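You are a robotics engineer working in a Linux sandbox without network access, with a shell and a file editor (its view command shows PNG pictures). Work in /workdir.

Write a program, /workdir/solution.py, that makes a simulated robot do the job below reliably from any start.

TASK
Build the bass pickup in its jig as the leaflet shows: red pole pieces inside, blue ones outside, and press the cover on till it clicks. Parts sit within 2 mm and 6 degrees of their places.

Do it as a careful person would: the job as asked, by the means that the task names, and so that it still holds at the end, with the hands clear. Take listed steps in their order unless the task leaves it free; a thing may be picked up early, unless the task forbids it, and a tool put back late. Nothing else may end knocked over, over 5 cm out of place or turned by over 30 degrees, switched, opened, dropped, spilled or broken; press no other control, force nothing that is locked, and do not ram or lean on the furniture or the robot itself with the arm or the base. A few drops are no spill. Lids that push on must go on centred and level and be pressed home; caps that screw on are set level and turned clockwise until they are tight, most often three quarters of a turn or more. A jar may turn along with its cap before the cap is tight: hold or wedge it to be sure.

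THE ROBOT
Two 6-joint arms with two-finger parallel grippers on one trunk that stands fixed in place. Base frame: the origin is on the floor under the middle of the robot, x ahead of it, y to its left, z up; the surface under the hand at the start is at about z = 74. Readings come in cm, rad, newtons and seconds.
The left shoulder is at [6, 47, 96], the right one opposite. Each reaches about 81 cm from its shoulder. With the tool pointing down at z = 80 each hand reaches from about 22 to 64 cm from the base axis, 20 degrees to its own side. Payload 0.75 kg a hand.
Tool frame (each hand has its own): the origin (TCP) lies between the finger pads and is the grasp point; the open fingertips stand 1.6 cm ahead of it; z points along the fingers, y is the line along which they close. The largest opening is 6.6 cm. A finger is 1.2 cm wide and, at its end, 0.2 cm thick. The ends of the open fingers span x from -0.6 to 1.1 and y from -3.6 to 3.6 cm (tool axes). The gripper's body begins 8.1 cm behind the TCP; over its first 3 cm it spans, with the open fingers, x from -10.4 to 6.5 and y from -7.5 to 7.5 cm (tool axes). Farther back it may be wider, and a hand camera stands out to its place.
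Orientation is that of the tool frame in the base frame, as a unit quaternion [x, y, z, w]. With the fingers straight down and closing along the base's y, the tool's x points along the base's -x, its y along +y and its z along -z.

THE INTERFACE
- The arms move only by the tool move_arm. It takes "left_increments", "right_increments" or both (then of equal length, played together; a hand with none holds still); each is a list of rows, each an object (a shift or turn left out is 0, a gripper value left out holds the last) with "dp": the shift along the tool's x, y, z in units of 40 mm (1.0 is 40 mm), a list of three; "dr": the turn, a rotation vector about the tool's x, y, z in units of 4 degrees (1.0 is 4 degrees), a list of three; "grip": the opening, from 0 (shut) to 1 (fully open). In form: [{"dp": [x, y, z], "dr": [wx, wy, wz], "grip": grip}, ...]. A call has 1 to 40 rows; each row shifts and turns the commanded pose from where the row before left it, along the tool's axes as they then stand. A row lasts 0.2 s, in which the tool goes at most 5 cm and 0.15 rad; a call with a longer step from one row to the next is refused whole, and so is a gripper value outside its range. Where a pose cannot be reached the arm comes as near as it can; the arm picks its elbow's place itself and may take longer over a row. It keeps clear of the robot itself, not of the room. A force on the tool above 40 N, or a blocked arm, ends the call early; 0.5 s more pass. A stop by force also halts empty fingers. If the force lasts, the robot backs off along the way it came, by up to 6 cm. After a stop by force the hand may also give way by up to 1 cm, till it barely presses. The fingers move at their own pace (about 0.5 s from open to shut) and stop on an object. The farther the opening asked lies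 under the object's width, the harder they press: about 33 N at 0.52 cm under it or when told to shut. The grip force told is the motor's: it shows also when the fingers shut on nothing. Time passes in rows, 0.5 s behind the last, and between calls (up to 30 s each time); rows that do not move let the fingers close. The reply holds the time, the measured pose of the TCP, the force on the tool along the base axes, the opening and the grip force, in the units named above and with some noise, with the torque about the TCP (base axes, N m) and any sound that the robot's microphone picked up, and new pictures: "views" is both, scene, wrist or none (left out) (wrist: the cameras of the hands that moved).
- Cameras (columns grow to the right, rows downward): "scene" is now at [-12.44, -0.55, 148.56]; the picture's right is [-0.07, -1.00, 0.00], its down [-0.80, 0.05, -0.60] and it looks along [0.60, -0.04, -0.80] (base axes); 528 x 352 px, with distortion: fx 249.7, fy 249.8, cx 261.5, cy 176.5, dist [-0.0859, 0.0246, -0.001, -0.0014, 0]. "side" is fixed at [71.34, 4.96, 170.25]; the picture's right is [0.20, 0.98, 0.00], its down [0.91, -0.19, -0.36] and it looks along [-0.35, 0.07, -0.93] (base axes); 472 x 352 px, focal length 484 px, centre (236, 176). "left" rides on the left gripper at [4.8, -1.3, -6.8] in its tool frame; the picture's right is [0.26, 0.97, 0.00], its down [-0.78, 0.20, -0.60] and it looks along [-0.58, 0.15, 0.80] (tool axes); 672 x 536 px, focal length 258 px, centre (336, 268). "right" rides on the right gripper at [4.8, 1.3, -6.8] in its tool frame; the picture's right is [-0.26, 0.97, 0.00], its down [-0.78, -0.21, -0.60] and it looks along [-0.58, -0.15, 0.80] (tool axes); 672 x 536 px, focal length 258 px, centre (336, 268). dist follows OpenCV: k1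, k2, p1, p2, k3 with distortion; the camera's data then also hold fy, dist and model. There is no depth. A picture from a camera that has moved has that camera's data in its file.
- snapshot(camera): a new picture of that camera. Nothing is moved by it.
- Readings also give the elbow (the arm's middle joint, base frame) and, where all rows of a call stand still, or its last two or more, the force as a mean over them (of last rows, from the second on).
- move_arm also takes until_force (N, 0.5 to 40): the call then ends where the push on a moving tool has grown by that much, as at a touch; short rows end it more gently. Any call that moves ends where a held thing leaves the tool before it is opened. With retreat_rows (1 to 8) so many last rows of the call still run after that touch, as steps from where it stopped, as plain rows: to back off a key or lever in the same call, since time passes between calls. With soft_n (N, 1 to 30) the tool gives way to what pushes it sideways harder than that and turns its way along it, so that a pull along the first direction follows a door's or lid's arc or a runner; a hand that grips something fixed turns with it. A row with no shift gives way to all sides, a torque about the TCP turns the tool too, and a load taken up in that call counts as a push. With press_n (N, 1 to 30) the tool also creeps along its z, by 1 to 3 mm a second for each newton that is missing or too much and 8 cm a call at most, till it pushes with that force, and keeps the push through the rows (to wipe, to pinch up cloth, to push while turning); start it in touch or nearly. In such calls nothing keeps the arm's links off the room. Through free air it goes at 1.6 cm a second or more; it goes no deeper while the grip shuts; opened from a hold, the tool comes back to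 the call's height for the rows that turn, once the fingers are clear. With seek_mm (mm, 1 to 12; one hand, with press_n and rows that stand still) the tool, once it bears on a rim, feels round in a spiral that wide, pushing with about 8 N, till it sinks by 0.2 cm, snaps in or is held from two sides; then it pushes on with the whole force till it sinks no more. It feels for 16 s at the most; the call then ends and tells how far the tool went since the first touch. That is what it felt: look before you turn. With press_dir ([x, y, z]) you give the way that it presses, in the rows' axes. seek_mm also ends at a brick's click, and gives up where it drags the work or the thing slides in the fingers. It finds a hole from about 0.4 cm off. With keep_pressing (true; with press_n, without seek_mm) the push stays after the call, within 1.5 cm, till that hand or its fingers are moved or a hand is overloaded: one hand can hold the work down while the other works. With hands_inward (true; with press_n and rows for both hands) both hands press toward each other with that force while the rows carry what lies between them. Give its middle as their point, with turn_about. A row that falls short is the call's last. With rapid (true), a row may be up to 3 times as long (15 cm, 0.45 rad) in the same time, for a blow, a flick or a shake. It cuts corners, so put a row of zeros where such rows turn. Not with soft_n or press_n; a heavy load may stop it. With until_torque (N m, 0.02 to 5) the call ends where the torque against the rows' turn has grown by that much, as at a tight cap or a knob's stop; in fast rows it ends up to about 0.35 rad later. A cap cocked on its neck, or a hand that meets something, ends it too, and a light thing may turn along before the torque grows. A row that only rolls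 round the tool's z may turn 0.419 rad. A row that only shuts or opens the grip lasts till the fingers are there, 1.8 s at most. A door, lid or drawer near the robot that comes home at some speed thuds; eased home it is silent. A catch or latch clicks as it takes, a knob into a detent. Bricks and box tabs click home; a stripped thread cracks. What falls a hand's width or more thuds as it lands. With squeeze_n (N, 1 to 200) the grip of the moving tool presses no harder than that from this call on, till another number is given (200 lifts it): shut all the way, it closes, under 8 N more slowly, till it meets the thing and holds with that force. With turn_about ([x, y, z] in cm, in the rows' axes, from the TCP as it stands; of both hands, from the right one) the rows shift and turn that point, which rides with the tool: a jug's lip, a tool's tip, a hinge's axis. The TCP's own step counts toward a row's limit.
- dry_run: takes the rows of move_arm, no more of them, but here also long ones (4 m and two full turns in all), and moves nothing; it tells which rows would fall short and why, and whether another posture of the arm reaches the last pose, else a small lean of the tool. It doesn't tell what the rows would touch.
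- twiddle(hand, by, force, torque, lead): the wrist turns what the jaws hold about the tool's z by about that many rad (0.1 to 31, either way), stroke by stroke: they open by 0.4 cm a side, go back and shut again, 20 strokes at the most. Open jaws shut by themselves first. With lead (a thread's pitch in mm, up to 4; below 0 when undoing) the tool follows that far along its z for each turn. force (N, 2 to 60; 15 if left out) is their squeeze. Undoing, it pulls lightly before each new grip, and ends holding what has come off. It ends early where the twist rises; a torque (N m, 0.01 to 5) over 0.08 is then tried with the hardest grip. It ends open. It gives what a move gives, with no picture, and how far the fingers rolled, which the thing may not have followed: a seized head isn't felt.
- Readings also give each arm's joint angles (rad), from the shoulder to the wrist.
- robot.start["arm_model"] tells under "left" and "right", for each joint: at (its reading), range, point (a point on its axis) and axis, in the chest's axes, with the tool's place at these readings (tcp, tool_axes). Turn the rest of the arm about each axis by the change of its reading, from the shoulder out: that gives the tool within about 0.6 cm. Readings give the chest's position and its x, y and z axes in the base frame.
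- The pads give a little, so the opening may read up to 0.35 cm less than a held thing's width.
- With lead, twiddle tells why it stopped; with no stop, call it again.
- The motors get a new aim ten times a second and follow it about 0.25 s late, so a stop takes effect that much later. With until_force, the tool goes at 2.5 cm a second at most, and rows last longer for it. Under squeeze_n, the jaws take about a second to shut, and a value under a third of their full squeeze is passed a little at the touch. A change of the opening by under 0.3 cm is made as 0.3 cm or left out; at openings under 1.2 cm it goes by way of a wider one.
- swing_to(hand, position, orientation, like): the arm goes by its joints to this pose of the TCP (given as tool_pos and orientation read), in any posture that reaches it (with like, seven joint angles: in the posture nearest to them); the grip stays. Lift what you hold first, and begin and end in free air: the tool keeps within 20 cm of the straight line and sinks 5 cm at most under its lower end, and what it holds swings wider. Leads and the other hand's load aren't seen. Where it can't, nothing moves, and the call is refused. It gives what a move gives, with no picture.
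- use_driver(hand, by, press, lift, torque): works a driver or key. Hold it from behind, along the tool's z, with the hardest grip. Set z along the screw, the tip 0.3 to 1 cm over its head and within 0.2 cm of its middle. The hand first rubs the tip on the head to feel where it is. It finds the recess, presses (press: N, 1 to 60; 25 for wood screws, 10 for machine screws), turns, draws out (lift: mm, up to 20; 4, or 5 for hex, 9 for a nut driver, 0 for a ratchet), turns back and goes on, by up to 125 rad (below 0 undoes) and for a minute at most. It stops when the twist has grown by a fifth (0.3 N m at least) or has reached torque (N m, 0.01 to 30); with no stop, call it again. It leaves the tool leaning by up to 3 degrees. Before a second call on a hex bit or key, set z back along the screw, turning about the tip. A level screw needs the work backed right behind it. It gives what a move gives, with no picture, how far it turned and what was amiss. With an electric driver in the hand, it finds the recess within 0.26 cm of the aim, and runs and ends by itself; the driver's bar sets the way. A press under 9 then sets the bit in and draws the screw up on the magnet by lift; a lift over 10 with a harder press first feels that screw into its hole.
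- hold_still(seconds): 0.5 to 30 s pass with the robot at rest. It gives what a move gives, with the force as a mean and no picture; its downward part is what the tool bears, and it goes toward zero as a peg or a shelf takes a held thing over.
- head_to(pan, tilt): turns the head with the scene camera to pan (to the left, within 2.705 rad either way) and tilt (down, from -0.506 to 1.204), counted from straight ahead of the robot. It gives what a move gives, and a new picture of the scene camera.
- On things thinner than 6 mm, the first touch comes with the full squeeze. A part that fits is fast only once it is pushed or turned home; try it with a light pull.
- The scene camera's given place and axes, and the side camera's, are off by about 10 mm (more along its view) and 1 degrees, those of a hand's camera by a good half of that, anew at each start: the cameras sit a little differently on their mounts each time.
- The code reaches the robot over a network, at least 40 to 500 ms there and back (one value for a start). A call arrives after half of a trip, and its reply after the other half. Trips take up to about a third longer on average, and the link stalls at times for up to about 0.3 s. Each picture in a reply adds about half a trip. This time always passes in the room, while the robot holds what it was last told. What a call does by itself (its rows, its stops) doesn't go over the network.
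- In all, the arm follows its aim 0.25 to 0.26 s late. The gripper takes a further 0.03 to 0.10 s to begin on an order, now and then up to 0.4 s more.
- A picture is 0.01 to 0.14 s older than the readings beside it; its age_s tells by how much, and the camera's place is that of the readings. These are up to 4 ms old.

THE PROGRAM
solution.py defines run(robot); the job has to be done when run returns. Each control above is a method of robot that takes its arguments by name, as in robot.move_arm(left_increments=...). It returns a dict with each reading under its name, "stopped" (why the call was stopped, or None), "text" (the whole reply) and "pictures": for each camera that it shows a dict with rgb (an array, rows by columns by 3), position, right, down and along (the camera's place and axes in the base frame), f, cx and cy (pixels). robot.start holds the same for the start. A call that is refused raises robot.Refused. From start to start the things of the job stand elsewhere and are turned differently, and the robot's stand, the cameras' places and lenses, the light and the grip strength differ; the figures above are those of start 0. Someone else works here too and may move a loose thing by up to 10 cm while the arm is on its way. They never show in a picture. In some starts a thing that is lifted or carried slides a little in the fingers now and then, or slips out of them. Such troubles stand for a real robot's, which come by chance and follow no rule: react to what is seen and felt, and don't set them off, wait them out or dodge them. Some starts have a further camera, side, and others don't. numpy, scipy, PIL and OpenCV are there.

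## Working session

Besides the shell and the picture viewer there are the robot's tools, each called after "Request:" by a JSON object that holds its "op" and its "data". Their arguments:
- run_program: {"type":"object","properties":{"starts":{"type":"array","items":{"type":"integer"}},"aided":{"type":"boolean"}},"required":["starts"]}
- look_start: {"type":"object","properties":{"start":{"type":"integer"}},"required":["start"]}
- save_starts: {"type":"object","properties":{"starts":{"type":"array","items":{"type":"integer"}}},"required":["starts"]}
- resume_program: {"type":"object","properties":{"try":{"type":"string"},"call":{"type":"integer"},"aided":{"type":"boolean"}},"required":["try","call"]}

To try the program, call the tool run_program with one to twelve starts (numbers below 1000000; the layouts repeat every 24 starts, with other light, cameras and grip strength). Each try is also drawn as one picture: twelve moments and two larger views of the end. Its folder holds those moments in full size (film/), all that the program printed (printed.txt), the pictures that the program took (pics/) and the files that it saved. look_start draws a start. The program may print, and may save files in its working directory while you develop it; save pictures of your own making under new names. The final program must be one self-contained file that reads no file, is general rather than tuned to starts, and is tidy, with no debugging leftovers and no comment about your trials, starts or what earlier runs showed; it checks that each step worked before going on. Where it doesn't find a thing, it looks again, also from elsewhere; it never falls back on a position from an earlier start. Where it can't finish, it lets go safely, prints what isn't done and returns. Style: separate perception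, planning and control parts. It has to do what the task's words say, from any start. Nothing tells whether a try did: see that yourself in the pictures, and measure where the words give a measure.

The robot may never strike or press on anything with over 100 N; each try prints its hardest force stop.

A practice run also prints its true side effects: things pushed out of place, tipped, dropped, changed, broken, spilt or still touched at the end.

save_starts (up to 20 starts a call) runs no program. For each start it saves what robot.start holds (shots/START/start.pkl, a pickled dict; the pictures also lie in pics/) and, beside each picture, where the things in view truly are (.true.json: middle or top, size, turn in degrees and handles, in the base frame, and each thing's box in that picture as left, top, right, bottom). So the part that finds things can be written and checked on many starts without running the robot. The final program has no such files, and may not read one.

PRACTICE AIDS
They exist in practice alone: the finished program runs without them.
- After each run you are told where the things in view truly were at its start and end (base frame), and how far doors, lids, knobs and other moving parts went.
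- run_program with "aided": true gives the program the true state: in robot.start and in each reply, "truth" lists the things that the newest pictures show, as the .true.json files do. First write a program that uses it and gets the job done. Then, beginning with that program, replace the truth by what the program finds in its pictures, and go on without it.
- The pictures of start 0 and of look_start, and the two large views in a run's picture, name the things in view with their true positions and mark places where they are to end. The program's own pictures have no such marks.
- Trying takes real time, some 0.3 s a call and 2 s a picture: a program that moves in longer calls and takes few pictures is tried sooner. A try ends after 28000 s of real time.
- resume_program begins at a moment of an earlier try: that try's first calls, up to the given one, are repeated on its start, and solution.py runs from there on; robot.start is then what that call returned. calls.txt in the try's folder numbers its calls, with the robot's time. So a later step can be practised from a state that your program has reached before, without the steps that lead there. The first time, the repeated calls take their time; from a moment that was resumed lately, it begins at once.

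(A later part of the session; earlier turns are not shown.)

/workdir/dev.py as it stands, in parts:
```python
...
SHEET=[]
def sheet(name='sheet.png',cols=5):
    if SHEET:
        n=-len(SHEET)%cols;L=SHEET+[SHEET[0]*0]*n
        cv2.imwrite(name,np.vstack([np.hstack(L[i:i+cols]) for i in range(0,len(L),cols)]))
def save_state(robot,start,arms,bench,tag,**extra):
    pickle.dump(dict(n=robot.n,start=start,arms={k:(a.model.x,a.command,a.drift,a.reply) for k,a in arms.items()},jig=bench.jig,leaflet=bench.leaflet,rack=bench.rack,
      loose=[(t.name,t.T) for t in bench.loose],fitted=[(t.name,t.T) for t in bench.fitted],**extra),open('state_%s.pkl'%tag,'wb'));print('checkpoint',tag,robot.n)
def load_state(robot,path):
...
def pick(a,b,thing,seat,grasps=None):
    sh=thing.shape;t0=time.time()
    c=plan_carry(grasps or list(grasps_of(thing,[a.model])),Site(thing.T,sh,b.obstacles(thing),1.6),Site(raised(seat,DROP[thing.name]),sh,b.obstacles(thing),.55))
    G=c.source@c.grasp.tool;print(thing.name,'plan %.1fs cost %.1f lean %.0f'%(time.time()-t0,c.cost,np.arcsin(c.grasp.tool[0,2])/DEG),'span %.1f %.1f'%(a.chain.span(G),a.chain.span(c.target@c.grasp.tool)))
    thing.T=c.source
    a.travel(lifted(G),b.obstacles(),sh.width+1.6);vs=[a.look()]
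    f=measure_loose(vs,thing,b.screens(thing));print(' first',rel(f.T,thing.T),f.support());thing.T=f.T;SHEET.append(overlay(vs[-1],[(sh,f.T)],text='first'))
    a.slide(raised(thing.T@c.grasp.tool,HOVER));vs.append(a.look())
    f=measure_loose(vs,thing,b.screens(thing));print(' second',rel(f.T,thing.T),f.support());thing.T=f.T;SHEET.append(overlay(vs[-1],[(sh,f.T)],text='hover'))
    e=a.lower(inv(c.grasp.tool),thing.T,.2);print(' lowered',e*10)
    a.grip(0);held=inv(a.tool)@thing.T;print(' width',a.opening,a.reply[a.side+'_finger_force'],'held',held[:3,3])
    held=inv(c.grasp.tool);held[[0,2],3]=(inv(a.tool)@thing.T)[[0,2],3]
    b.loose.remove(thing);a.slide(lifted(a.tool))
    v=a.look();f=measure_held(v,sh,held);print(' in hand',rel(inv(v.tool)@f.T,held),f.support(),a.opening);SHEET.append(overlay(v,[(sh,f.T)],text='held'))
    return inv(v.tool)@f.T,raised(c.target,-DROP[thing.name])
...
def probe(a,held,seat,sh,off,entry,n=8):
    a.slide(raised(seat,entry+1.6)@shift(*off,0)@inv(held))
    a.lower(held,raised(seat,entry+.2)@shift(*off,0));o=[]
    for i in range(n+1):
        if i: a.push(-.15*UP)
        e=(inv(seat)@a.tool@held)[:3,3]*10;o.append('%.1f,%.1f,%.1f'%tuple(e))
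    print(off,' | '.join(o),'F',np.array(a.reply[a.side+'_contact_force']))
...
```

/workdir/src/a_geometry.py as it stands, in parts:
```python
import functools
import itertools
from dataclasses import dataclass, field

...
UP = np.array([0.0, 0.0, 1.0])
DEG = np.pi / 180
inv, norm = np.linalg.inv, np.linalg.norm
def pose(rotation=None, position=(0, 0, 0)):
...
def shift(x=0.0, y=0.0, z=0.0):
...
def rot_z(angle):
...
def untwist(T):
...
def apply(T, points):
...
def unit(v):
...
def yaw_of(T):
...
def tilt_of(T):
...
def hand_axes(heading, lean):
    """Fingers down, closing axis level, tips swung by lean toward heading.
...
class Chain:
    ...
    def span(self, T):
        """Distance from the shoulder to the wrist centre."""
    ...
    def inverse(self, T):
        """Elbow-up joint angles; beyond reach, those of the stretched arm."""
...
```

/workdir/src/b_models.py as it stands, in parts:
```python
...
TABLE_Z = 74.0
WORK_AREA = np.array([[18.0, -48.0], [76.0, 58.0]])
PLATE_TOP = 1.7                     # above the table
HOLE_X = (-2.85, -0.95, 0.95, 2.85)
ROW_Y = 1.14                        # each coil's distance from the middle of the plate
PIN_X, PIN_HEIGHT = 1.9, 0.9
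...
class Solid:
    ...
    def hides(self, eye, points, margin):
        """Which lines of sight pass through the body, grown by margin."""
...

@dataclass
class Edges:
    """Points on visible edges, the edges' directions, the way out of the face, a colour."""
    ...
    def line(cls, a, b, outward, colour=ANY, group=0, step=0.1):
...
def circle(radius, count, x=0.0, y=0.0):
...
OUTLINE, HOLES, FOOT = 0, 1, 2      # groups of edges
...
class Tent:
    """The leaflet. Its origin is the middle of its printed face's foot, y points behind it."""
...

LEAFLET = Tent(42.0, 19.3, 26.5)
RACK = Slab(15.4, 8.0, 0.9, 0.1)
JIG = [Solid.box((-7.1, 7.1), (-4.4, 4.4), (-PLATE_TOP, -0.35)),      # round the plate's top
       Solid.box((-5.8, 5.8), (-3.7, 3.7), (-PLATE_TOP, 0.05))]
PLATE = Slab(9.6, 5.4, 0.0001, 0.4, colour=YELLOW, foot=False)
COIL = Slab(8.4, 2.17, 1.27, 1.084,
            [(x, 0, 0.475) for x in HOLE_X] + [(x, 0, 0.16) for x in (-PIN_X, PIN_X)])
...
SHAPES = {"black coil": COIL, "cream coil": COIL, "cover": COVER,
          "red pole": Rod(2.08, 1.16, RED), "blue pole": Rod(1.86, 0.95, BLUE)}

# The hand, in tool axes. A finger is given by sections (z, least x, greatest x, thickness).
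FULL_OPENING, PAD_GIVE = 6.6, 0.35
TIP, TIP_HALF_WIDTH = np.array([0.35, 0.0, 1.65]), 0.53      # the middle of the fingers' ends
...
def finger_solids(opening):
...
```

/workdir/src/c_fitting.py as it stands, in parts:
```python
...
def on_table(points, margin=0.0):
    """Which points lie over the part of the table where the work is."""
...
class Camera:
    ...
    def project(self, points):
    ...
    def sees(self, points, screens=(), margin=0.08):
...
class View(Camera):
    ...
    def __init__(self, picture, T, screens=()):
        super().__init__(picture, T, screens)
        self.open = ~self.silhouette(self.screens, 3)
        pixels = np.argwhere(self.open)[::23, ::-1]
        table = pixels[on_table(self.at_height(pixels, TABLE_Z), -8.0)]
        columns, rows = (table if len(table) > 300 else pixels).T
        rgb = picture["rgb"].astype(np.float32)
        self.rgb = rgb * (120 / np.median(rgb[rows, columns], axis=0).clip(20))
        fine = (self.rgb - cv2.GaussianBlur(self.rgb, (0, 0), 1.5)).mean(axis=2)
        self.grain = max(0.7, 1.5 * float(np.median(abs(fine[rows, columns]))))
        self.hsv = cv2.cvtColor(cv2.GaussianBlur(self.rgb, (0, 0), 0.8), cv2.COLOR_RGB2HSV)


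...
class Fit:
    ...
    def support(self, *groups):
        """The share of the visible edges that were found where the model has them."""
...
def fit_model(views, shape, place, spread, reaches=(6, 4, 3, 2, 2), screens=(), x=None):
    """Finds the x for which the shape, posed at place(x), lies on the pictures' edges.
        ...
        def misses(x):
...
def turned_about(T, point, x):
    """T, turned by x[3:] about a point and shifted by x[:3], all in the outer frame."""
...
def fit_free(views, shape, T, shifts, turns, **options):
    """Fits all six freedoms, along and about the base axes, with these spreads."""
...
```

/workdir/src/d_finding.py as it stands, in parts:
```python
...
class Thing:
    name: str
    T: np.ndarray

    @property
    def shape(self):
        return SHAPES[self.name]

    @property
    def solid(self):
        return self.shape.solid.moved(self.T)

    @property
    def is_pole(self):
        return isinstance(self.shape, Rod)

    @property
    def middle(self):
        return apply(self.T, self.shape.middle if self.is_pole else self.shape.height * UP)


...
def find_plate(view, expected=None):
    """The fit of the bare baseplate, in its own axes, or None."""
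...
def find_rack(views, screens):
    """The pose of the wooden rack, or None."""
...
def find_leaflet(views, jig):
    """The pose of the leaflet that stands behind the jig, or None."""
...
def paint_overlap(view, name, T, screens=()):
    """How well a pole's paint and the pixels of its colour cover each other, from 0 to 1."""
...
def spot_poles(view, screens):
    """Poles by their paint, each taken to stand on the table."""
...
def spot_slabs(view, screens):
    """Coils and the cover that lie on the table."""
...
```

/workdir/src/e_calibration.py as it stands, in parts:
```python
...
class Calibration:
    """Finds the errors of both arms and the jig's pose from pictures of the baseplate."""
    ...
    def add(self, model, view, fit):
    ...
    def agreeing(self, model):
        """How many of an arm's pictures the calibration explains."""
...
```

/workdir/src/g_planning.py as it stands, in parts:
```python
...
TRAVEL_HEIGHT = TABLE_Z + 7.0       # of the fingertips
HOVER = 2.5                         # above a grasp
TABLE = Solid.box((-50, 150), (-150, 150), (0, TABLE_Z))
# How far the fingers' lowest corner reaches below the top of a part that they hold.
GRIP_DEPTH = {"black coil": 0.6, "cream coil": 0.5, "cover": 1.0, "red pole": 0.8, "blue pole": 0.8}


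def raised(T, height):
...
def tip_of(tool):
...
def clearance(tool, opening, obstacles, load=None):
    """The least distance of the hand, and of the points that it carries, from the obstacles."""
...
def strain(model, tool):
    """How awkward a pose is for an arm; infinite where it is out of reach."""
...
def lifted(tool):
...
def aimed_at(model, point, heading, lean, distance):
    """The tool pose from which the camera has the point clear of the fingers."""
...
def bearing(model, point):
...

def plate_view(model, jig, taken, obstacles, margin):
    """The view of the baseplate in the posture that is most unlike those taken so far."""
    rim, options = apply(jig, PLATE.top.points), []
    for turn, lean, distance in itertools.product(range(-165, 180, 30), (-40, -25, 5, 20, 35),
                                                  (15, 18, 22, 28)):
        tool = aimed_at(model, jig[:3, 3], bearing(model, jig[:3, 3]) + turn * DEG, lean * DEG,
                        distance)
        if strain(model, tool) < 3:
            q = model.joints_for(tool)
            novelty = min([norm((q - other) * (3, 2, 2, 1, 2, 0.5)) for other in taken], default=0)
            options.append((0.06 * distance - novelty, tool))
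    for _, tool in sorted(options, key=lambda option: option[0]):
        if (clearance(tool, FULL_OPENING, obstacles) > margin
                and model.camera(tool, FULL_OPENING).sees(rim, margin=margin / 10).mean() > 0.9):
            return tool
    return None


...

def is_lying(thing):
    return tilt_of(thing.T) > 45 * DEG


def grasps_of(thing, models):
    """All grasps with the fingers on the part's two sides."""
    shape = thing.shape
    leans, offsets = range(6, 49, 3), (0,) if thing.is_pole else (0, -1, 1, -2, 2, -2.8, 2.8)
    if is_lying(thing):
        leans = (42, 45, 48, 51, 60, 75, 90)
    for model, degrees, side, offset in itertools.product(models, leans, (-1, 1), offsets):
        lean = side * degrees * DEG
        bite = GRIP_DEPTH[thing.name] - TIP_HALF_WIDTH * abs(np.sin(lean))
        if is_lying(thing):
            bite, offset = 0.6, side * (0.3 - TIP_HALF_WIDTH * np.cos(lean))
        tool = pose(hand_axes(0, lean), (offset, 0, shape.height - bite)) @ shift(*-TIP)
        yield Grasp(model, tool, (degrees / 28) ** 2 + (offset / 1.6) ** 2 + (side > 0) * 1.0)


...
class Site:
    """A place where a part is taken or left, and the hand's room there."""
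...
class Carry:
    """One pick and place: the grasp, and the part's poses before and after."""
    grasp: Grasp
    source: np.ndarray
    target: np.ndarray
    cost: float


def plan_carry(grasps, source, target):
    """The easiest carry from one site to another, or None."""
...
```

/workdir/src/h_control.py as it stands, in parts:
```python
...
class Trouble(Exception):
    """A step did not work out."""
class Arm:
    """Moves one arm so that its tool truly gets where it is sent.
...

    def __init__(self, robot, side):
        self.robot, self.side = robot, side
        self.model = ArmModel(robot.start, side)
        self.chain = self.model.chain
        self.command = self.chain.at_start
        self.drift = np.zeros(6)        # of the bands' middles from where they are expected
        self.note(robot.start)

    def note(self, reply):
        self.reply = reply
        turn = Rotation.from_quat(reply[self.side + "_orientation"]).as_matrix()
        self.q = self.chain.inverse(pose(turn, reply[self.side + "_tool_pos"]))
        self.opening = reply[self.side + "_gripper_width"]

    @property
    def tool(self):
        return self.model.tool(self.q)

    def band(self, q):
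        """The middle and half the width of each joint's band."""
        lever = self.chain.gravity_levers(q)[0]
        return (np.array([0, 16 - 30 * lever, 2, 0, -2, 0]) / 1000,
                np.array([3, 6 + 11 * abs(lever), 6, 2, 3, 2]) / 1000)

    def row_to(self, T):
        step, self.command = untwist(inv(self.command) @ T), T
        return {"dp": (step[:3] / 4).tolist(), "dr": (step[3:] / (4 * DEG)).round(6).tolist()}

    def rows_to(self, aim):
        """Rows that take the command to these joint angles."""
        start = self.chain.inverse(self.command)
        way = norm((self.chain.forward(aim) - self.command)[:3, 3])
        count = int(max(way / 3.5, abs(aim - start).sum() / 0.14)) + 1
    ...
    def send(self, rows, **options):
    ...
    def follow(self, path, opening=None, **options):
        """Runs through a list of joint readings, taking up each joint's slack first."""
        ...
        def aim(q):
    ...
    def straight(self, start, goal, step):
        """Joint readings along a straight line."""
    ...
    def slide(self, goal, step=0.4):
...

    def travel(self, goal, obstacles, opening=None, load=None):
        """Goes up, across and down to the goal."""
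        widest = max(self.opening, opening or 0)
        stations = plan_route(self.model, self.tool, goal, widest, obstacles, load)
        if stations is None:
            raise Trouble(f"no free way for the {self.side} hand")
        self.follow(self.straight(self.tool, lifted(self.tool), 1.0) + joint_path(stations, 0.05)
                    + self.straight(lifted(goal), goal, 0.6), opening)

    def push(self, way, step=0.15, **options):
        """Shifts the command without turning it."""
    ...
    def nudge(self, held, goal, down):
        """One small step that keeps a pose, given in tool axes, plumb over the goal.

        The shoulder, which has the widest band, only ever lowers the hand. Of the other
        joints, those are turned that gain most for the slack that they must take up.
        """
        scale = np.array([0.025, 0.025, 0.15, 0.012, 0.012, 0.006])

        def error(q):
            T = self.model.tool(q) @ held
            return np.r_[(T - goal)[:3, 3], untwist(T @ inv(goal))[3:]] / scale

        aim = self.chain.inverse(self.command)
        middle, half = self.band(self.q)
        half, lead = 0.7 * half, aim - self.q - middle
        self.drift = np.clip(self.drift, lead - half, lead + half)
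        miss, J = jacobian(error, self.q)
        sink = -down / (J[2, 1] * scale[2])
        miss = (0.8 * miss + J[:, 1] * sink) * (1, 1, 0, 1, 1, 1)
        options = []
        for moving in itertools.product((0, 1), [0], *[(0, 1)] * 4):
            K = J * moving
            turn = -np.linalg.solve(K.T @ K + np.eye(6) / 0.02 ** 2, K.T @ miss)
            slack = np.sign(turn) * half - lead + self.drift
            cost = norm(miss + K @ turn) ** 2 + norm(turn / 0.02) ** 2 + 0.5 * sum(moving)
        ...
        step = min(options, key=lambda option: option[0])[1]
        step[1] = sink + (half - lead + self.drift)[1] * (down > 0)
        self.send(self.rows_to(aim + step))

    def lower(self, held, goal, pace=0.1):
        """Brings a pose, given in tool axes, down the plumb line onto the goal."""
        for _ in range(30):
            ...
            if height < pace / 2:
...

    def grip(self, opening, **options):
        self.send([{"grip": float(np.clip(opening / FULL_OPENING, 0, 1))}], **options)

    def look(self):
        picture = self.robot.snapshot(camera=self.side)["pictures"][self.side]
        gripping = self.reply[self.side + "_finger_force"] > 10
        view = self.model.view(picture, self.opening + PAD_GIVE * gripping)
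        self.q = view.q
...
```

View /workdir/pics/a.png

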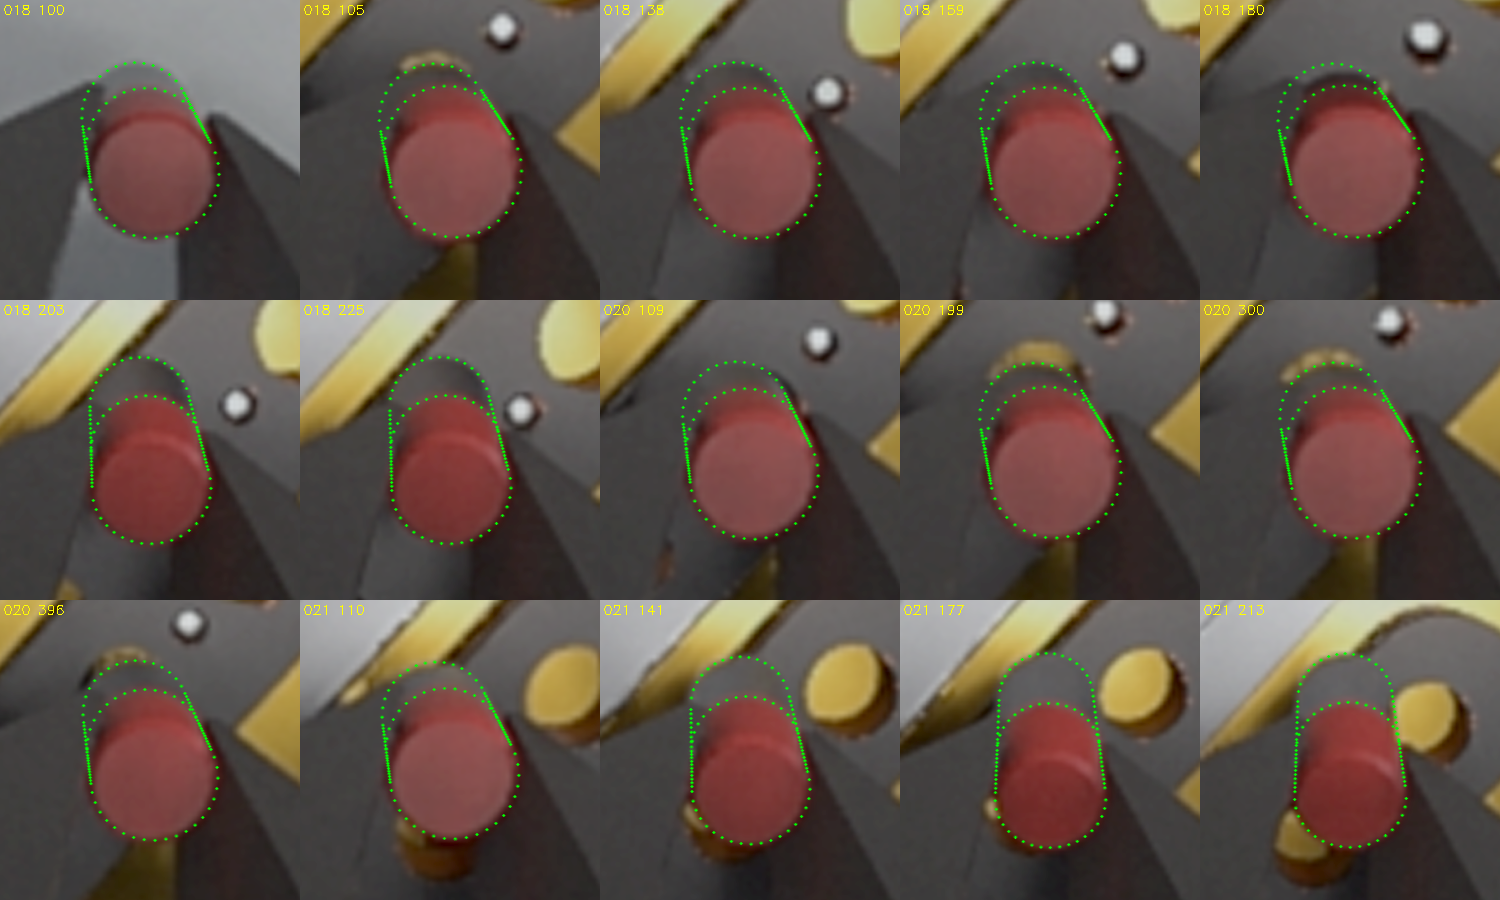

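```bash
cd /workdir
python3 - <<'E'
s=open('src/b_models.py').read()
s=s.replace('''LEAFLET = Tent(42.0, 19.3, 26.5)''','''class Assembly:
    """The baseplate and the parts on it, as one shape in the plate's axes."""

    def __init__(self, parts):
        self.parts, self.height = parts, 0.0

    def edges(self, eye):
        edges = PLATE.top
        for part in self.parts:
            edges = edges[~part.solid.hides(eye, edges.points, 0.07)]
        for part in self.parts:
            if isinstance(part.shape, Slab):
                own = part.shape.top.moved(part.T)
                for other in self.parts:
                    if other is not part:
                        own = own[~other.solid.hides(eye, own.points, 0.07)]
                edges += own
        return edges


LEAFLET = Tent(42.0, 19.3, 26.5)''')
s=s.replace('''# The hand, in tool axes.''','''# The leaflet's steps: each part and its seat in the plate's axes, whose y points to the leaflet.
STEPS = ([("black coil", shift(0, ROW_Y)), ("cream coil", shift(0, -ROW_Y))]
         + [(name, shift(x, y)) for name, columns in (("red pole", HOLE_X[1:3]),
                                                      ("blue pole", HOLE_X[::3]))
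            for y in (ROW_Y, -ROW_Y) for x in columns]
         + [("cover", shift())])

# The hand, in tool axes.''')
open('src/b_models.py','w').write(s)
s=open('src/d_finding.py').read()
s=s.replace('''    name: str
    T: np.ndarray

''','''    name: str
    T: np.ndarray
    seen_from: float = np.inf       # the distance of the camera that measured it
    moves: int = 0                  # how often it has been set down elsewhere

''')
s=s.replace('''    @property
    def middle(self):
        return apply(self.T, self.shape.middle if self.is_pole else self.shape.height * UP)
''','''    @property
    def is_lying(self):
        return tilt_of(self.T) > 45 * DEG

    @property
    def middle(self):
        return apply(self.T, self.shape.middle if self.is_pole else self.shape.height * UP)

    def moved(self, T):
        return Thing(self.name, T @ self.T, moves=self.moves)
''')
open('src/d_finding.py','w').write(s)
E
cat > src/f_bench.py <<'E'

# ======================================================================================
# Perception: the state of the bench
# ======================================================================================


def share_shown(view, thing, screens):
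    shape = thing.shape
    points = shape.paint.corners if thing.is_pole else shape.top.points
    return view.sees(apply(thing.T, points), screens, 0.15).mean()


def measure_loose(views, thing, screens):
    """The pose of a thing that is on the table near where it is thought to be, or None."""
    T = thing.T
    if thing.is_pole:
        fit = fit_model(views, thing.shape, lambda x: shift(*x) @ T, (0.3, 0.3, 0.08),
                        (8, 5, 3, 2, 2), screens)
        found = paint_overlap(views[-1], thing.name, fit.T, screens) > 0.6
    else:
        T = pose(rot_z(yaw_of(T)), (*T[:2, 3], TABLE_Z))
        fit = fit_free(views, thing.shape, T, (0.5, 0.5, 0.1), (0.005, 0.005, 0.1),
                       reaches=(10, 6, 4, 3, 2, 2), screens=screens)
        found = fit.support(HOLES) > 0.5
    return fit.T if found and fit.support(OUTLINE) > 0.5 else None


def measure_held(view, load):
    """The pose, in tool axes, of the part in the fingers, or None."""
    pivot, spread = TIP - (0, 0, 0.4), np.array([0.15, 0.08, 0.12, 0.008, 0.04, 0.012])
    if load.is_pole:
        view = copy.copy(view)
        view.screens = [solid.moved(view.tool) for solid in finger_solids(2.0)]
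    for freedom in (1, 4):
        fits = [fit_model([view], load.shape, lambda x: view.tool @ turned_about(load.T, pivot, x),
                          spread * (freedom, 1, freedom ** 0.5, 1, freedom, 1), (8, 6, 4, 3, 2, 2),
                          x=(dx, 0, 0, 0, turn, 0))
                for dx, turn in itertools.product(*[(0,)] * 2 if freedom == 1 else
                                                  ((0, -0.4, 0.4), (0, -0.2, 0.2)))]
        fit = max(fits, key=lambda fit: fit.support(OUTLINE, HOLES))
        if fit.support(OUTLINE, HOLES) > (0.7 if freedom == 1 else 0.5):
            return inv(view.tool) @ fit.T
    return None


class Bench:
    """What stands on the table, as far as it is known."""

    def __init__(self):
        self.calibration = Calibration()
        self.leaflet = self.rack = self.plate = None
        self.loose = []                 # in the base frame
        self.fitted = []                # in the plate's axes

    @property
    def jig(self):
        return self.calibration.jig

    def fixtures(self):
        if self.jig is None:
            return []
        leaflet = self.jig @ shift(0, 7, -PLATE_TOP) if self.leaflet is None else self.leaflet
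        rack = [] if self.rack is None else [RACK.solid.moved(self.rack)]
        return [LEAFLET.solid.moved(leaflet)] + rack + [solid.moved(self.jig) for solid in JIG]

    def screens(self, but=None):
        return (self.fixtures() + [part.solid.moved(self.plate) for part in self.fitted]
                + [thing.solid for thing in self.loose if thing is not but])

    def obstacles(self, but=None):
        return [TABLE] + self.screens(but)

    def missing(self):
        """The names of the parts whose place is not known."""
        return list((Counter(name for name, _ in STEPS)
                     - Counter(thing.name for thing in self.loose + self.fitted)).elements())

    def update(self, view, screens=()):
        """Measures the loose things anew, forgets those that are gone and adds new ones."""
        for thing in list(self.loose):
            distance, others = norm(thing.middle - view.eye), self.screens(thing) + list(screens)
            if distance < min(1.3 * thing.seen_from + 8, 32) and share_shown(view, thing, others) > 0.9:
                T = measure_loose([view], thing, others)
                if T is None:
                    self.loose.remove(thing)
                elif distance < thing.seen_from + 3:
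                    thing.T, thing.seen_from = T, distance
        known = self.screens() + list(screens)
        spotted = list(spot_poles(view, known))
        if any(isinstance(SHAPES[name], Slab) for name in self.missing()):
            spotted += [thing for thing in spot_slabs(view, known) if thing.name in self.missing()]
        for thing in spotted:
            apart = all(norm(thing.middle - other.middle) > 1.0 for other in self.loose)
            if apart and share_shown(view, thing, known) > 0.6:
                thing.T = measure_loose([view], thing, known)
                if thing.T is not None:
                    thing.seen_from = norm(thing.middle - view.eye)
                    self.loose.append(thing)

    def measure_plate(self, view, screens=()):
        """Finds the baseplate, which has some play in the jig; tells whether that worked."""
        fit = fit_free([view], Assembly(self.fitted), self.jig, (0.12, 0.12, 0.025),
                       (0.003, 0.003, 0.012), screens=screens)
        found = fit.matched.sum() > 25 and fit.support() > 0.5
        if found:
            self.plate = fit.T
        return found

    def measure_seat(self, view, seat, screens):
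        """Where a seat is; a pole's hole is found from the coil that it is in."""
        T = self.plate @ seat
        for coil in self.fitted:
            if coil.shape is COIL and coil.solid.distance(seat[:3, 3] + 0.5 * UP) < -0.5:
                others = [part.solid.moved(self.plate) for part in self.fitted if part is not coil]
                fit = fit_free([view], COIL, self.plate @ coil.T, (0.03, 0.03, 0.005),
                               (0.002, 0.002, 0.008), reaches=(3, 2, 2), screens=screens + others)
                T = fit.T @ inv(coil.T) @ seat
        return pose(rot_z(yaw_of(T)), T[:3, 3])

    def measure_fitted(self, view, part):
        """The pose, in the plate's axes, of a part that should be on its seat, or None."""
        others = [other.solid.moved(self.plate) for other in self.fitted
                  if other is not part and (part.is_pole or other.is_pole)]
        fits = [fit_free([view], part.shape, self.plate @ part.T, (0.06, 0.06, 0.5),
                         (0.01, 0.01, 0.01) if part.is_pole else (0.1, 0.1, 0.05), screens=others,
                         x=(0, 0, height, 0, 0, 0)) for height in (0, 0.5, 1.0)]
        fit = max(fits, key=lambda fit: fit.support(OUTLINE, HOLES))
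        return inv(self.plate) @ fit.T if fit.support(OUTLINE, HOLES) > 0.5 else None
E
python3 - <<'E'
s=open('/workdir/src/a_geometry.py').read()
s=s.replace("import functools\nimport itertools\n","import copy\nimport functools\nimport itertools\nfrom collections import Counter\n")
open('/workdir/src/a_geometry.py','w').write(s)

s=open('/workdir/src/g_planning.py').read()
i=s.index("def plate_view(");j=s.index("@dataclass\nclass Grasp")
s=s[:j]+'''def table_cells():
    cells = np.array([(x, y, TABLE_Z + 1) for x in np.arange(*WORK_AREA[:, 0], 3.0)
                      for y in np.arange(*WORK_AREA[:, 1], 3.0)])
    return cells[on_table(cells, -2)]


def well_seen(camera, points, screens):
    sight = camera.eye - points
    return (camera.sees(points, screens, 0.8) & (norm(sight, axis=1) < 34)
            & (unit(sight)[:, 2] > 0.55))


def search_view(model, cells, weights, obstacles):
    """The worth and the tool pose of the view that shows most of the weighted cells."""
    options = []
    for cell in cells[np.random.default_rng(int(weights.sum() * 99)).choice(
            len(cells), 14, p=weights / weights.sum())]:
        for turn, lean in itertools.product(range(-150, 151, 60), (-40, -25, 5, 20)):
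            tool = aimed_at(model, cell, bearing(model, cell) + turn * DEG, lean * DEG, 24)
            if strain(model, tool) < 3 and tip_of(tool)[2] > TRAVEL_HEIGHT + 2:
                seen = well_seen(model.camera(tool, FULL_OPENING), cells, obstacles[1:2])
                options.append((weights[seen].sum(), tool))
    for worth, tool in sorted(options, key=lambda option: -option[0]):
        if clearance(tool, FULL_OPENING, obstacles) > 3:
            return worth, tool
    return 0, None


def seat_view(model, load, seat, bench):
    """The tool pose above a seat from which the held part hides least of the work."""
    above = raised(seat, entry_height(load.name) + 2.4) @ inv(load.T)
    across = unit(above[:3, 1] * (1, 1, 0))
    assembly, options = Assembly(bench.fitted), []
    for a, b in itertools.product((0, -2.5, 2.5, -5, 5), (0, -2.5, 2.5)):
        tool = shift(*(a * across + b * np.cross(UP, across))) @ above
        if strain(model, tool) < 5 and clearance(tool, load.shape.width, bench.obstacles(),
                                                 load.solid.corners) > 1.0:
            camera = model.camera(tool, load.shape.width)
            points = apply(bench.plate, assembly.edges(apply(inv(bench.plate), camera.eye)).points)
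            shown = camera.sees(points, [load.solid.moved(tool)], 0.2).sum()
            options.append((min(shown, 110) - 6 * np.hypot(a, b), tool))
    return max(options, key=lambda option: option[0], default=(0, above))[1]


def entry_height(name):
    """How high above its seat a part meets what it has to slip into or over."""
    return PIN_HEIGHT if SHAPES[name] is COIL else COIL.height


def release_height(name):
    """How high above its seat a part is when the fingers have come down to the coils' tops."""
    if name in ("black coil", "cover"):
        return 0.1
    return GRIP_DEPTH[name] - SHAPES[name].height + COIL.height + 0.2


'''+s[j:]
s=s.replace('''def is_lying(thing):
    return tilt_of(thing.T) > 45 * DEG


''','').replace("is_lying(thing)","thing.is_lying")
s=s.replace("(offset / 1.6) ** 2 + (side > 0) * 1.0)","(offset / 1.6) ** 2 + (side > 0) * 1.5)")
s=s.replace('''    grasp: Grasp
    source: np.ndarray
    target: np.ndarray
    cost: float
''','''    grasp: Grasp
    source: np.ndarray
    target: np.ndarray
    cost: float
    thing: Thing = None
    to_seat: bool = False
''')
s+='''

def pick_site(bench, thing, T=None):
    return Site(thing.T if T is None else T, thing.shape, bench.obstacles(thing), GRASP_PLAY)


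def free_places(bench, thing):
    """Poses on open table that both hands reach, the roomiest first."""
    spots = np.array([(x, y, TABLE_Z) for x in range(32, 47, 2) for y in range(-12, 13, 3)])
    room = np.min([solid.distance(spots + 0.4 * UP) for solid in bench.screens(thing)], axis=0)
    worth = np.minimum(room - thing.shape.length / 2, 5) - 0.08 * norm(spots[:, :2] - (38, 0), axis=1)
    for k in np.argsort(-worth)[:12:2]:
        for yaw in (0,) if thing.is_pole else (90, 60, 120, 30, 150, 0):
            T = pose(rot_z(yaw * DEG), spots[k])
            outline = apply(T, thing.shape.solid.outline(0.5) if not thing.is_pole else [(0, 0, 0.5)])
            if min(solid.distance(outline).min() for solid in bench.screens(thing)) > 1.5:
                yield T


def plan_step(bench, models, name, seat):
    """The next carry for a step: to the seat, or to a place from where that is easier."""
    things = [thing for thing in bench.loose if thing.name == name]
    target = Site(raised(bench.plate @ seat, release_height(name)), SHAPES[name],
                  bench.obstacles(), RELEASE_PLAY)
    final = [grasp for grasp in grasps_of(Thing(name, seat), models) if grasp.tool[0, 2] < 0]
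    direct = []
    for thing in things:
        carry = not thing.is_lying and plan_carry(final, pick_site(bench, thing), target)
        if carry:
            carry.thing, carry.to_seat = thing, True
            direct.append(carry)
    best = min(direct, key=lambda carry: carry.cost, default=None)
    if best and (best.cost < 8 or best.thing.moves):
        return best
    for thing in sorted(things, key=lambda thing: thing.moves):
        grasps, source = list(grasps_of(thing, models)), pick_site(bench, thing)
        relays = []
        for T in free_places(bench, thing):
            place = pick_site(bench, thing, T)
            first = plan_carry(grasps, source, place)
            second = first and plan_carry(final, place, target)
            if second:
                first.thing = thing
                relays.append((second.cost + 0.5 * first.cost, first))
            if len(relays) >= (1 if thing.is_pole else 5):
                break
        cost, carry = min(relays, key=lambda relay: relay[0], default=(np.inf, None))
        if carry and (best is None or cost < best.cost):
            return carry
    return best
'''
s=s.replace('''GRIP_DEPTH = {"black coil": 0.6, "cream coil": 0.5, "cover": 1.0, "red pole": 0.8, "blue pole": 0.8}
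''','''GRIP_DEPTH = {"black coil": 0.65, "cream coil": 0.48, "cover": 1.0, "red pole": 0.8, "blue pole": 0.8}
GRASP_PLAY, RELEASE_PLAY = 1.6, 0.55        # the opening beyond a part's width
''')
open('/workdir/src/g_planning.py','w').write(s)

s=open('/workdir/src/h_control.py').read()
s=s.replace('''        self.drift = np.zeros(6)        # of the bands' middles from where they are expected
''','''        self.drift = np.zeros(6)        # of the bands' middles from where they are expected
        self.sinking = 0.0              # the shoulder's lead when it was last seen going down
        self.load = None                # the part in the fingers, in tool axes
''')
s=s.replace('''    def travel(self, goal, obstacles, opening=None, load=None):
        """Goes up, across and down to the goal."""
        widest = max(self.opening, opening or 0)
''','''    def approach(self, goal):
        """Comes down to the goal from straight above, so that the shoulder ends up sinking."""
        above = raised(goal, 1.5)
        self.follow(self.straight(self.tool, above, 0.6) + self.straight(above, goal, 0.3))
        self.sinking = (self.chain.inverse(self.command) - self.q)[1]

    def travel(self, goal, obstacles, opening=None):
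        """Goes up, across and down to the goal."""
        widest, load = max(self.opening, opening or 0), self.load and self.load.solid.corners
''')
s=s.replace("step[1] = sink + (half - lead + self.drift)[1] * (down > 0)","step[1] = self.q[1] + self.sinking + sink - aim[1]")
i=s.index("    def lower(");j=s.index("    def grip(")
s=s[:i]+'''    def lower(self, held, goal, stop, entry=None, rubs=16):
        """Brings a pose, given in tool axes, down the plumb line till it is stop above the goal.

        Where it is held up at the entry or below, it is rubbed lightly round the line.
        Gives the height that it got to.
        """
        heights, rub = [], 0
        for _ in range(30 + rubs):
            miss = (self.tool @ held - goal)[:3, 3]
            heights.append(miss[2])
            above = miss[2] - (stop if entry is None else entry)
            stalled = len(heights) > 3 and heights[-4] - miss[2] < 0.1
            if miss[2] < stop + 0.05 or rub >= rubs:
                break
            if above < 0.25 and (stalled or rub and above > -0.25):
                rub += 1
                reach, angle = 0.03 * np.sqrt(rub) * (entry is not None), 2.4 * rub
                self.nudge(held, shift(reach * np.cos(angle), reach * np.sin(angle)) @ goal,
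                           0.25 + 0.01 * rub)
            elif above < -0.25 or above < 0.5 and norm(miss[:2]) < (0.1 if entry is None else 0.05):
                self.push(-np.clip(miss[2] - stop, 0.08, 0.14) * UP)
            else:
                self.nudge(held, goal, np.clip(0.22 * above, 0.08, 0.4) + 0.15 * stalled)
        return heights[-1]

'''+s[j:]
s=s.replace('''        gripping = self.reply[self.side + "_finger_force"] > 10
        view = self.model.view(picture, self.opening + PAD_GIVE * gripping)''','''        view = self.model.view(picture, self.opening + (PAD_GIVE if self.load else 0))''')
open('/workdir/src/h_control.py','w').write(s)
E
cat > src/i_task.py <<'E'

# ======================================================================================
# The job
# ======================================================================================


class Builder:
    """Works through the leaflet's steps with one hand at a time."""

    def __init__(self, robot):
        self.arms = [Arm(robot, side) for side in ("left", "right")]
        self.bench = Bench()
        self.active = None

    def park(self, arm):
        side = np.sign(arm.chain.shoulder[1])
        arm.travel(pose(hand_axes(-0.3 * side, 0), (30, 42 * side, TABLE_Z + 26)),
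                   self.bench.obstacles())

    def use(self, arm):
        if self.active not in (None, arm):
            self.park(self.active)
        self.active = arm

    def calibrate(self, arm):
        """Looks at the bare baseplate in many postures; gives the pictures."""
        bench, taken, views = self.bench, [], []
        self.use(arm)
        for count in range(16):
            if bench.jig is None:
                point = np.array([54.0, 5.0 + (0, 12, -12, 24)[count % 4], TABLE_Z])
                tool = aimed_at(arm.model, point, bearing(arm.model, point) + 0.3, 25 * DEG,
                                30 + count // 4 * 2)
            else:
                tool = plate_view(arm.model, bench.jig, taken, bench.obstacles(),
                                  6 if bench.calibration.agreeing(arm.model) < 3 else 3)
            if tool is None:
                break
            arm.travel(tool, bench.obstacles(), FULL_OPENING)
            view = arm.look()
            taken.append(view.q)
            views.append(view)
            fit = find_plate(view, bench.jig)
            if fit is not None:
                bench.calibration.add(arm.model, view, fit)
                if bench.calibration.agreeing(arm.model) >= 9:
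                    break
        if bench.jig is None or bench.calibration.agreeing(arm.model) < 5:
            raise Trouble(f"the {arm.side} camera did not find the baseplate")
        return views

    def survey(self):
        """Calibrates both arms and finds the fixtures and the parts."""
        bench = self.bench
        self.park(self.arms[1])
        views = [(arm.model, view) for arm in self.arms for view in self.calibrate(arm)]
        views = [model.view(view.picture, FULL_OPENING) for model, view in views]
        bench.plate = bench.jig
        bench.leaflet = find_leaflet(views, bench.jig)
        bench.rack = find_rack(views, bench.fixtures())
        self.search()

    def search(self, near=None):
        """Looks over the table, first round a given point, till all parts are found."""
        bench, cells = self.bench, table_cells()
        weights = np.min([solid.distance(cells) for solid in bench.fixtures()], axis=0) > 0
        weights = weights * (1.0 if near is None else 0.05 + (norm(cells - near, axis=1) < 13))
        for _ in range(16):
            if not bench.missing():
                return
            options = [(*search_view(arm.model, cells, weights, bench.obstacles()), arm)
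                       for arm in self.arms]
            _, tool, arm = max(options, key=lambda o: o[0] * (1.6 if o[2] is self.active else 1))
            if tool is not None:
                self.use(arm)
                arm.travel(tool, bench.obstacles(), FULL_OPENING)
                view = arm.look()
                bench.update(view)
                weights[well_seen(view, cells, bench.screens())] *= 0.12

    def take(self, arm, carry):
        """Picks a thing up, after making sure that it is still there."""
        bench, thing, grasp = self.bench, carry.thing, carry.grasp.tool
        thing.T, width = carry.source, thing.shape.width
        arm.travel(lifted(thing.T @ grasp), bench.obstacles(), width + GRASP_PLAY)
        views = []
        for stage in range(2):
            if stage:
                arm.approach(raised(thing.T @ grasp, HOVER))
            views.append(arm.look())
            T = measure_loose(views, thing, bench.screens(thing))
            if T is None:
                bench.loose.remove(thing)
                raise Trouble(f"the {thing.name} is not where it was")
            thing.T, thing.seen_from = T, 0.0
        arm.lower(inv(grasp), thing.T, 0.0, rubs=3)
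        arm.grip(0)
        held = inv(grasp)
        held[::2, 3] = (inv(arm.tool) @ thing.T)[::2, 3]
        bench.loose.remove(thing)
        if not width - PAD_GIVE - 0.1 < arm.opening < width + 0.15:
            arm.grip(width + GRASP_PLAY)
            raise Trouble(f"the fingers did not close on the {thing.name}")
        arm.load = Thing(thing.name, held, moves=thing.moves)
        arm.slide(lifted(arm.tool))

    def check_load(self, arm):
        """Measures the part in the fingers; gives the picture."""
        view = arm.look()
        held = measure_held(view, arm.load)
        if held is None:
            raise Trouble(f"the {arm.load.name} is not seen in the fingers")
        arm.load.T = held
        return view

    def let_go(self, arm, play):
        load, arm.load = arm.load, None
        arm.grip(load.shape.width + play)
        arm.slide(lifted(arm.tool))

    def set_down(self, arm, T):
        """Stands the held part on the table."""
        load = arm.load
        arm.travel(raised(T, 3) @ inv(load.T), self.bench.obstacles())
        self.check_load(arm)
        arm.approach(raised(T, 1.2) @ inv(load.T))
        arm.lower(load.T, T, -0.15, rubs=1)
        load.moves += 1
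        self.bench.loose.append(load.moved(arm.tool))
        self.let_go(arm, GRASP_PLAY)

    def insert(self, arm, seat):
        """Lowers the held part into its seat, given in the plate's axes, and lets go."""
        bench, load, entry = self.bench, arm.load, entry_height(arm.load.name)
        for attempt in range(5):
            tool = seat_view(arm.model, load, bench.plate @ seat, bench)
            if attempt:
                arm.slide(raised(arm.tool, 2.4))
                arm.slide(tool)
            else:
                arm.travel(tool, bench.obstacles())
            view = self.check_load(arm)
            screens = [load.solid.moved(view.tool)]
            bench.measure_plate(view, screens)
            goal = bench.measure_seat(view, seat, screens)
            stop = next((h for h in np.arange(0.1, entry - 0.25, 0.05) if clearance(
                raised(goal, h) @ inv(load.T), load.shape.width + RELEASE_PLAY,
                bench.obstacles()) > 0.04), None)
            if stop is None or strain(arm.model, goal @ inv(load.T)) == np.inf:
                raise Trouble(f"the {load.name} sits badly in the fingers")
            arm.approach(raised(goal, entry + 1.1) @ inv(load.T))
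            if arm.lower(load.T, goal, stop, entry) < stop + 0.2:
                self.let_go(arm, RELEASE_PLAY)
                return
        raise Trouble(f"the {load.name} does not go in")

    def confirm(self, arm, part):
        """Checks that a part has come to rest on its seat."""
        arm.grip(FULL_OPENING)
        view = arm.look()
        self.bench.fitted.append(part)
        self.bench.measure_plate(view)
        T = self.bench.measure_fitted(view, part)

    def do_step(self, name, seat):
        bench = self.bench
        for _ in range(8):
            self.search()
            carry = plan_step(bench, [arm.model for arm in self.arms], name, seat)
            if carry is None:
                raise Trouble(f"no {name} can be reached")
            arm = next(arm for arm in self.arms if arm.model is carry.grasp.model)
            self.use(arm)
            try:
                self.take(arm, carry)
                if not carry.to_seat:
                    self.set_down(arm, carry.target)
                    continue
                self.insert(arm, pose((inv(bench.plate) @ carry.target)[:3, :3], seat[:3, 3]))
                self.confirm(arm, Thing(name, seat))
                return
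            except Trouble as trouble:
                print(trouble)
                if arm.load:
                    raise
        raise Trouble(f"the {name} could not be fitted")
E
python3 - <<'E'
s=open('/workdir/src/c_fitting.py').read()
s=s.replace('''        super().__init__(picture, T, screens)
        self.open =''','''        super().__init__(picture, T, screens)
        self.picture = picture
        self.open =''')
open('/workdir/src/c_fitting.py','w').write(s)
E
cat > devlib.py <<'E'

import pickle,json,glob,os,time,traceback
np.set_printoptions(precision=2,suppress=True,linewidth=220,floatmode='fixed')
_out=open('dev.txt','w')
def P(*a): print(*a,file=_out,flush=True)
class Counting:
    def __init__(s,robot,n=0): s.r=robot;s.n=n;s.start=robot.start;s.Refused=robot.Refused;s.log=[]
    def __getattr__(s,k):
        f=getattr(s.r,k)
        def g(**kw):
            s.n+=1;r=f(**kw)
            s.log.append((s.n,k,kw,{a:b for a,b in r.items() if a not in('pictures',)}))
            if r.get('stopped'): P('  STOP',s.n,r['stopped'])
            for l in r.get('text','').split('\n'):
                if any(w in l for w in('sound','click','thud','heard')): P('  SOUND',s.n,l)
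            return r
        return g
def bgr(p): return np.ascontiguousarray(np.clip(p['rgb'] if isinstance(p,dict) else p.rgb,0,255).astype(np.uint8)[...,::-1])
def gam(i,g=0.55): return (255*(i/255.)**g).astype(np.uint8)
def overlay(v,items,size=240,pad=12,g=.7,text='',screens=()):
    U=[]
    for sh,T in items:
        e=sh.edges(apply(inv(T),v.eye));P_=apply(T,e.points);U.append((v.project(P_),v.sees(P_,screens)))
    u=np.clip(U[0][0],0,v.size);c=(u.min(0)+u.max(0))/2;s=size/(np.ptp(u,axis=0).max()+2*pad)
    A=np.array([[s,0,size/2-s*c[0]],[0,s,size/2-s*c[1]]]);im=gam(cv2.warpAffine(bgr(v),A,(size,size),flags=cv2.INTER_CUBIC),g)
    for k,(u,ok) in enumerate(U):
        for p in (u[ok]-c)*s+size/2: cv2.circle(im,(int(p[0]*16),int(p[1]*16)),11,[(0,255,0),(255,255,0),(255,0,255)][min(k,2)],-1,cv2.LINE_AA,4)
    cv2.putText(im,text,(3,14),0,.45,(0,255,255));return im
SHEET=[]
def sheet(name='sheet.png',cols=8):
    if SHEET:
        n=-len(SHEET)%cols;L=SHEET+[SHEET[0]*0]*n
        cv2.imwrite(name,np.vstack([np.hstack(L[i:i+cols]) for i in range(0,len(L),cols)]))
def rel(T,S):
    if T is None: return 'None'
    e=untwist(inv(S)@T);return '[%.1f %.1f %.1f|%.1f %.1f %.1f]'%(*e[:3]*10,*e[3:]/DEG)
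def tt(t): return t and (t.name,t.T,t.seen_from,t.moves)
def save_state(B,tag):
    b=B.bench;r=B.arms[0].robot
    pickle.dump(dict(n=r.n,start=r.start,arms={a.side:(a.model.x,a.command,a.drift,{k:v for k,v in a.reply.items() if k!='pictures'},a.sinking,tt(a.load)) for a in B.arms},jig=b.jig,plate=b.plate,leaflet=b.leaflet,rack=b.rack,
      loose=[tt(t) for t in b.loose],fitted=[tt(t) for t in b.fitted],active=B.active and B.active.side),open('state_%s.pkl'%tag,'wb'));P('checkpoint',tag,'call',r.n)
def load_state(robot,path):
    S=pickle.load(open(path,'rb'));robot=Counting(robot,S['n']);robot.start=S['start'];B=Builder(robot);b=B.bench
    for a in B.arms:
        a.model.x,a.command,a.drift,r,a.sinking,l=S['arms'][a.side];a.note(r);a.load=l and Thing(*l)
        if a.side==S['active']: B.active=a
    b.calibration.jig,b.plate,b.leaflet,b.rack=S['jig'],S['plate'],S['leaflet'],S['rack'];b.loose=[Thing(*t) for t in S['loose']];b.fitted=[Thing(*t) for t in S['fitted']]
    return B
def hook(owner,name):
    def deco(w):
        if isinstance(owner,dict):
            f=owner[name];owner[name]=lambda *a,**k:w(f,*a,**k)
        else:
            f=getattr(owner,name);setattr(owner,name,lambda *a,**k:w(f,*a,**k))
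    return deco
G=globals();CUR={}
def N(): return CUR['B'].arms[0].robot.n
def show_map(b): return ' '.join('%s(%.1f,%.1f%s)'%(t.name[:3]+t.name[-4],*t.T[:2,3],',L' if t.is_lying else '') for t in b.loose)
@hook(Builder,'__init__')
def _(f,B,robot): CUR['B']=B;f(B,robot if isinstance(robot,Counting) else Counting(robot))
@hook(Builder,'calibrate')
def _(f,B,a):
    r=f(B,a);c=B.bench.calibration;P('cal',a.side,len(r),a.model.x[:6]/DEG,c.jig[:3,3],'%.1f'%(yaw_of(c.jig)/DEG),norm(c.misses(c.jig),axis=1).round().astype(int)[-len(r):]);return r
@hook(Builder,'search')
def _(f,B,*a,**k):
    m=B.bench.missing();n=N();f(B,*a,**k)
    if m: b=B.bench;P('search',len(m),'calls',n,N(),'missing',b.missing(),show_map(b),'leaflet',b.leaflet is not None and b.leaflet[:2,3],'rack',b.rack is not None and b.rack[:2,3])
@hook(Builder,'do_step')
def _(f,B,name,seat): save_state(B,str(len(B.bench.fitted)));return f(B,name,seat)
@hook(G,'plan_step')
def _(f,b,models,name,seat):
    t=time.time();c=f(b,models,name,seat)
    if c is None: P('PLAN none',name,show_map(b));return c
    ch=c.grasp.model.chain;P('PLAN',N(),name,c.source[:2,3],'seat' if c.to_seat else c.target[:2,3],'L' if ch.shoulder[1]>0 else 'R','lean %.0f off %.1f cost %.1f span %.1f %.1f (%.1fs)'%(np.arcsin(c.grasp.tool[0,2])/DEG,tip_of(c.grasp.tool)[0],c.cost,ch.span(c.source@c.grasp.tool),ch.span(c.target@c.grasp.tool),time.time()-t));return c
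@hook(G,'measure_held')
def _(f,v,load):
    h=f(v,load);P('  held',N(),rel(h,load.T));CUR['held']=(load.shape,v.tool@(load.T if h is None else h))
    if h is None: SHEET.append(overlay(v,[CUR['held']],text='%d NOT held'%N(),pad=30))
    return h
@hook(Bench,'measure_plate')
def _(f,b,v,screens=()):
    r=f(b,v,screens);P('  plate',r,rel(b.plate,b.jig))
    if screens: SHEET.append(overlay(v,[(Assembly(b.fitted),b.plate)],text='%d seat'%N(),screens=screens));SHEET.append(overlay(v,[CUR['held']],text='%d held'%N()))
    return r
@hook(Bench,'measure_fitted')
def _(f,b,v,part):
    T=f(b,v,part);P('  fitted',N(),part.name,rel(T,part.T));SHEET.append(overlay(v,[(part.shape,b.plate@(part.T if T is None else T))],text='%d fitted'%N(),pad=25));return T
@hook(Arm,'lower')
def _(f,a,held,goal,*k,**kw):
    r=unit((goal[:3,3]-a.chain.shoulder)*(1,1,0));A=np.array([r,np.cross(UP,r),UP]);o=[];n=N();send=a.send;rows=[]
    def pos(): return '%.1f,%.1f,%.1f'%tuple(A@(a.tool@held-goal)[:3,3]*10)
    def s(rows,**kw): send(rows,**kw);o.append(('p' if not any(rows[0]['dr']) else 'n')+pos())
    o.append(pos());a.send=s
    try: return f(a,held,goal,*k,**kw)
    finally: del a.send;P('  lower',n,k,len(o),' '.join(o if len(k)>1 else o[-3:]))
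@hook(Arm,'grip')
def _(f,a,o,**k): f(a,o,**k);o==0 and P('  grip',N(),a.opening)
def finish():
    sheet();pickle.dump(CUR['B'].arms[0].robot.log,open('log.pkl','wb'))
E
cat > exp3.py <<'E'
def run(robot):
    B=Builder(robot)
    try:
        B.survey()
        for name,seat in STEPS: B.do_step(name,seat)
        save_state(B,'end')
    finally: finish()
E
cat devlib.py exp3.py > dev.py; ./build.sh dev.py
```

```text
(no output)
```

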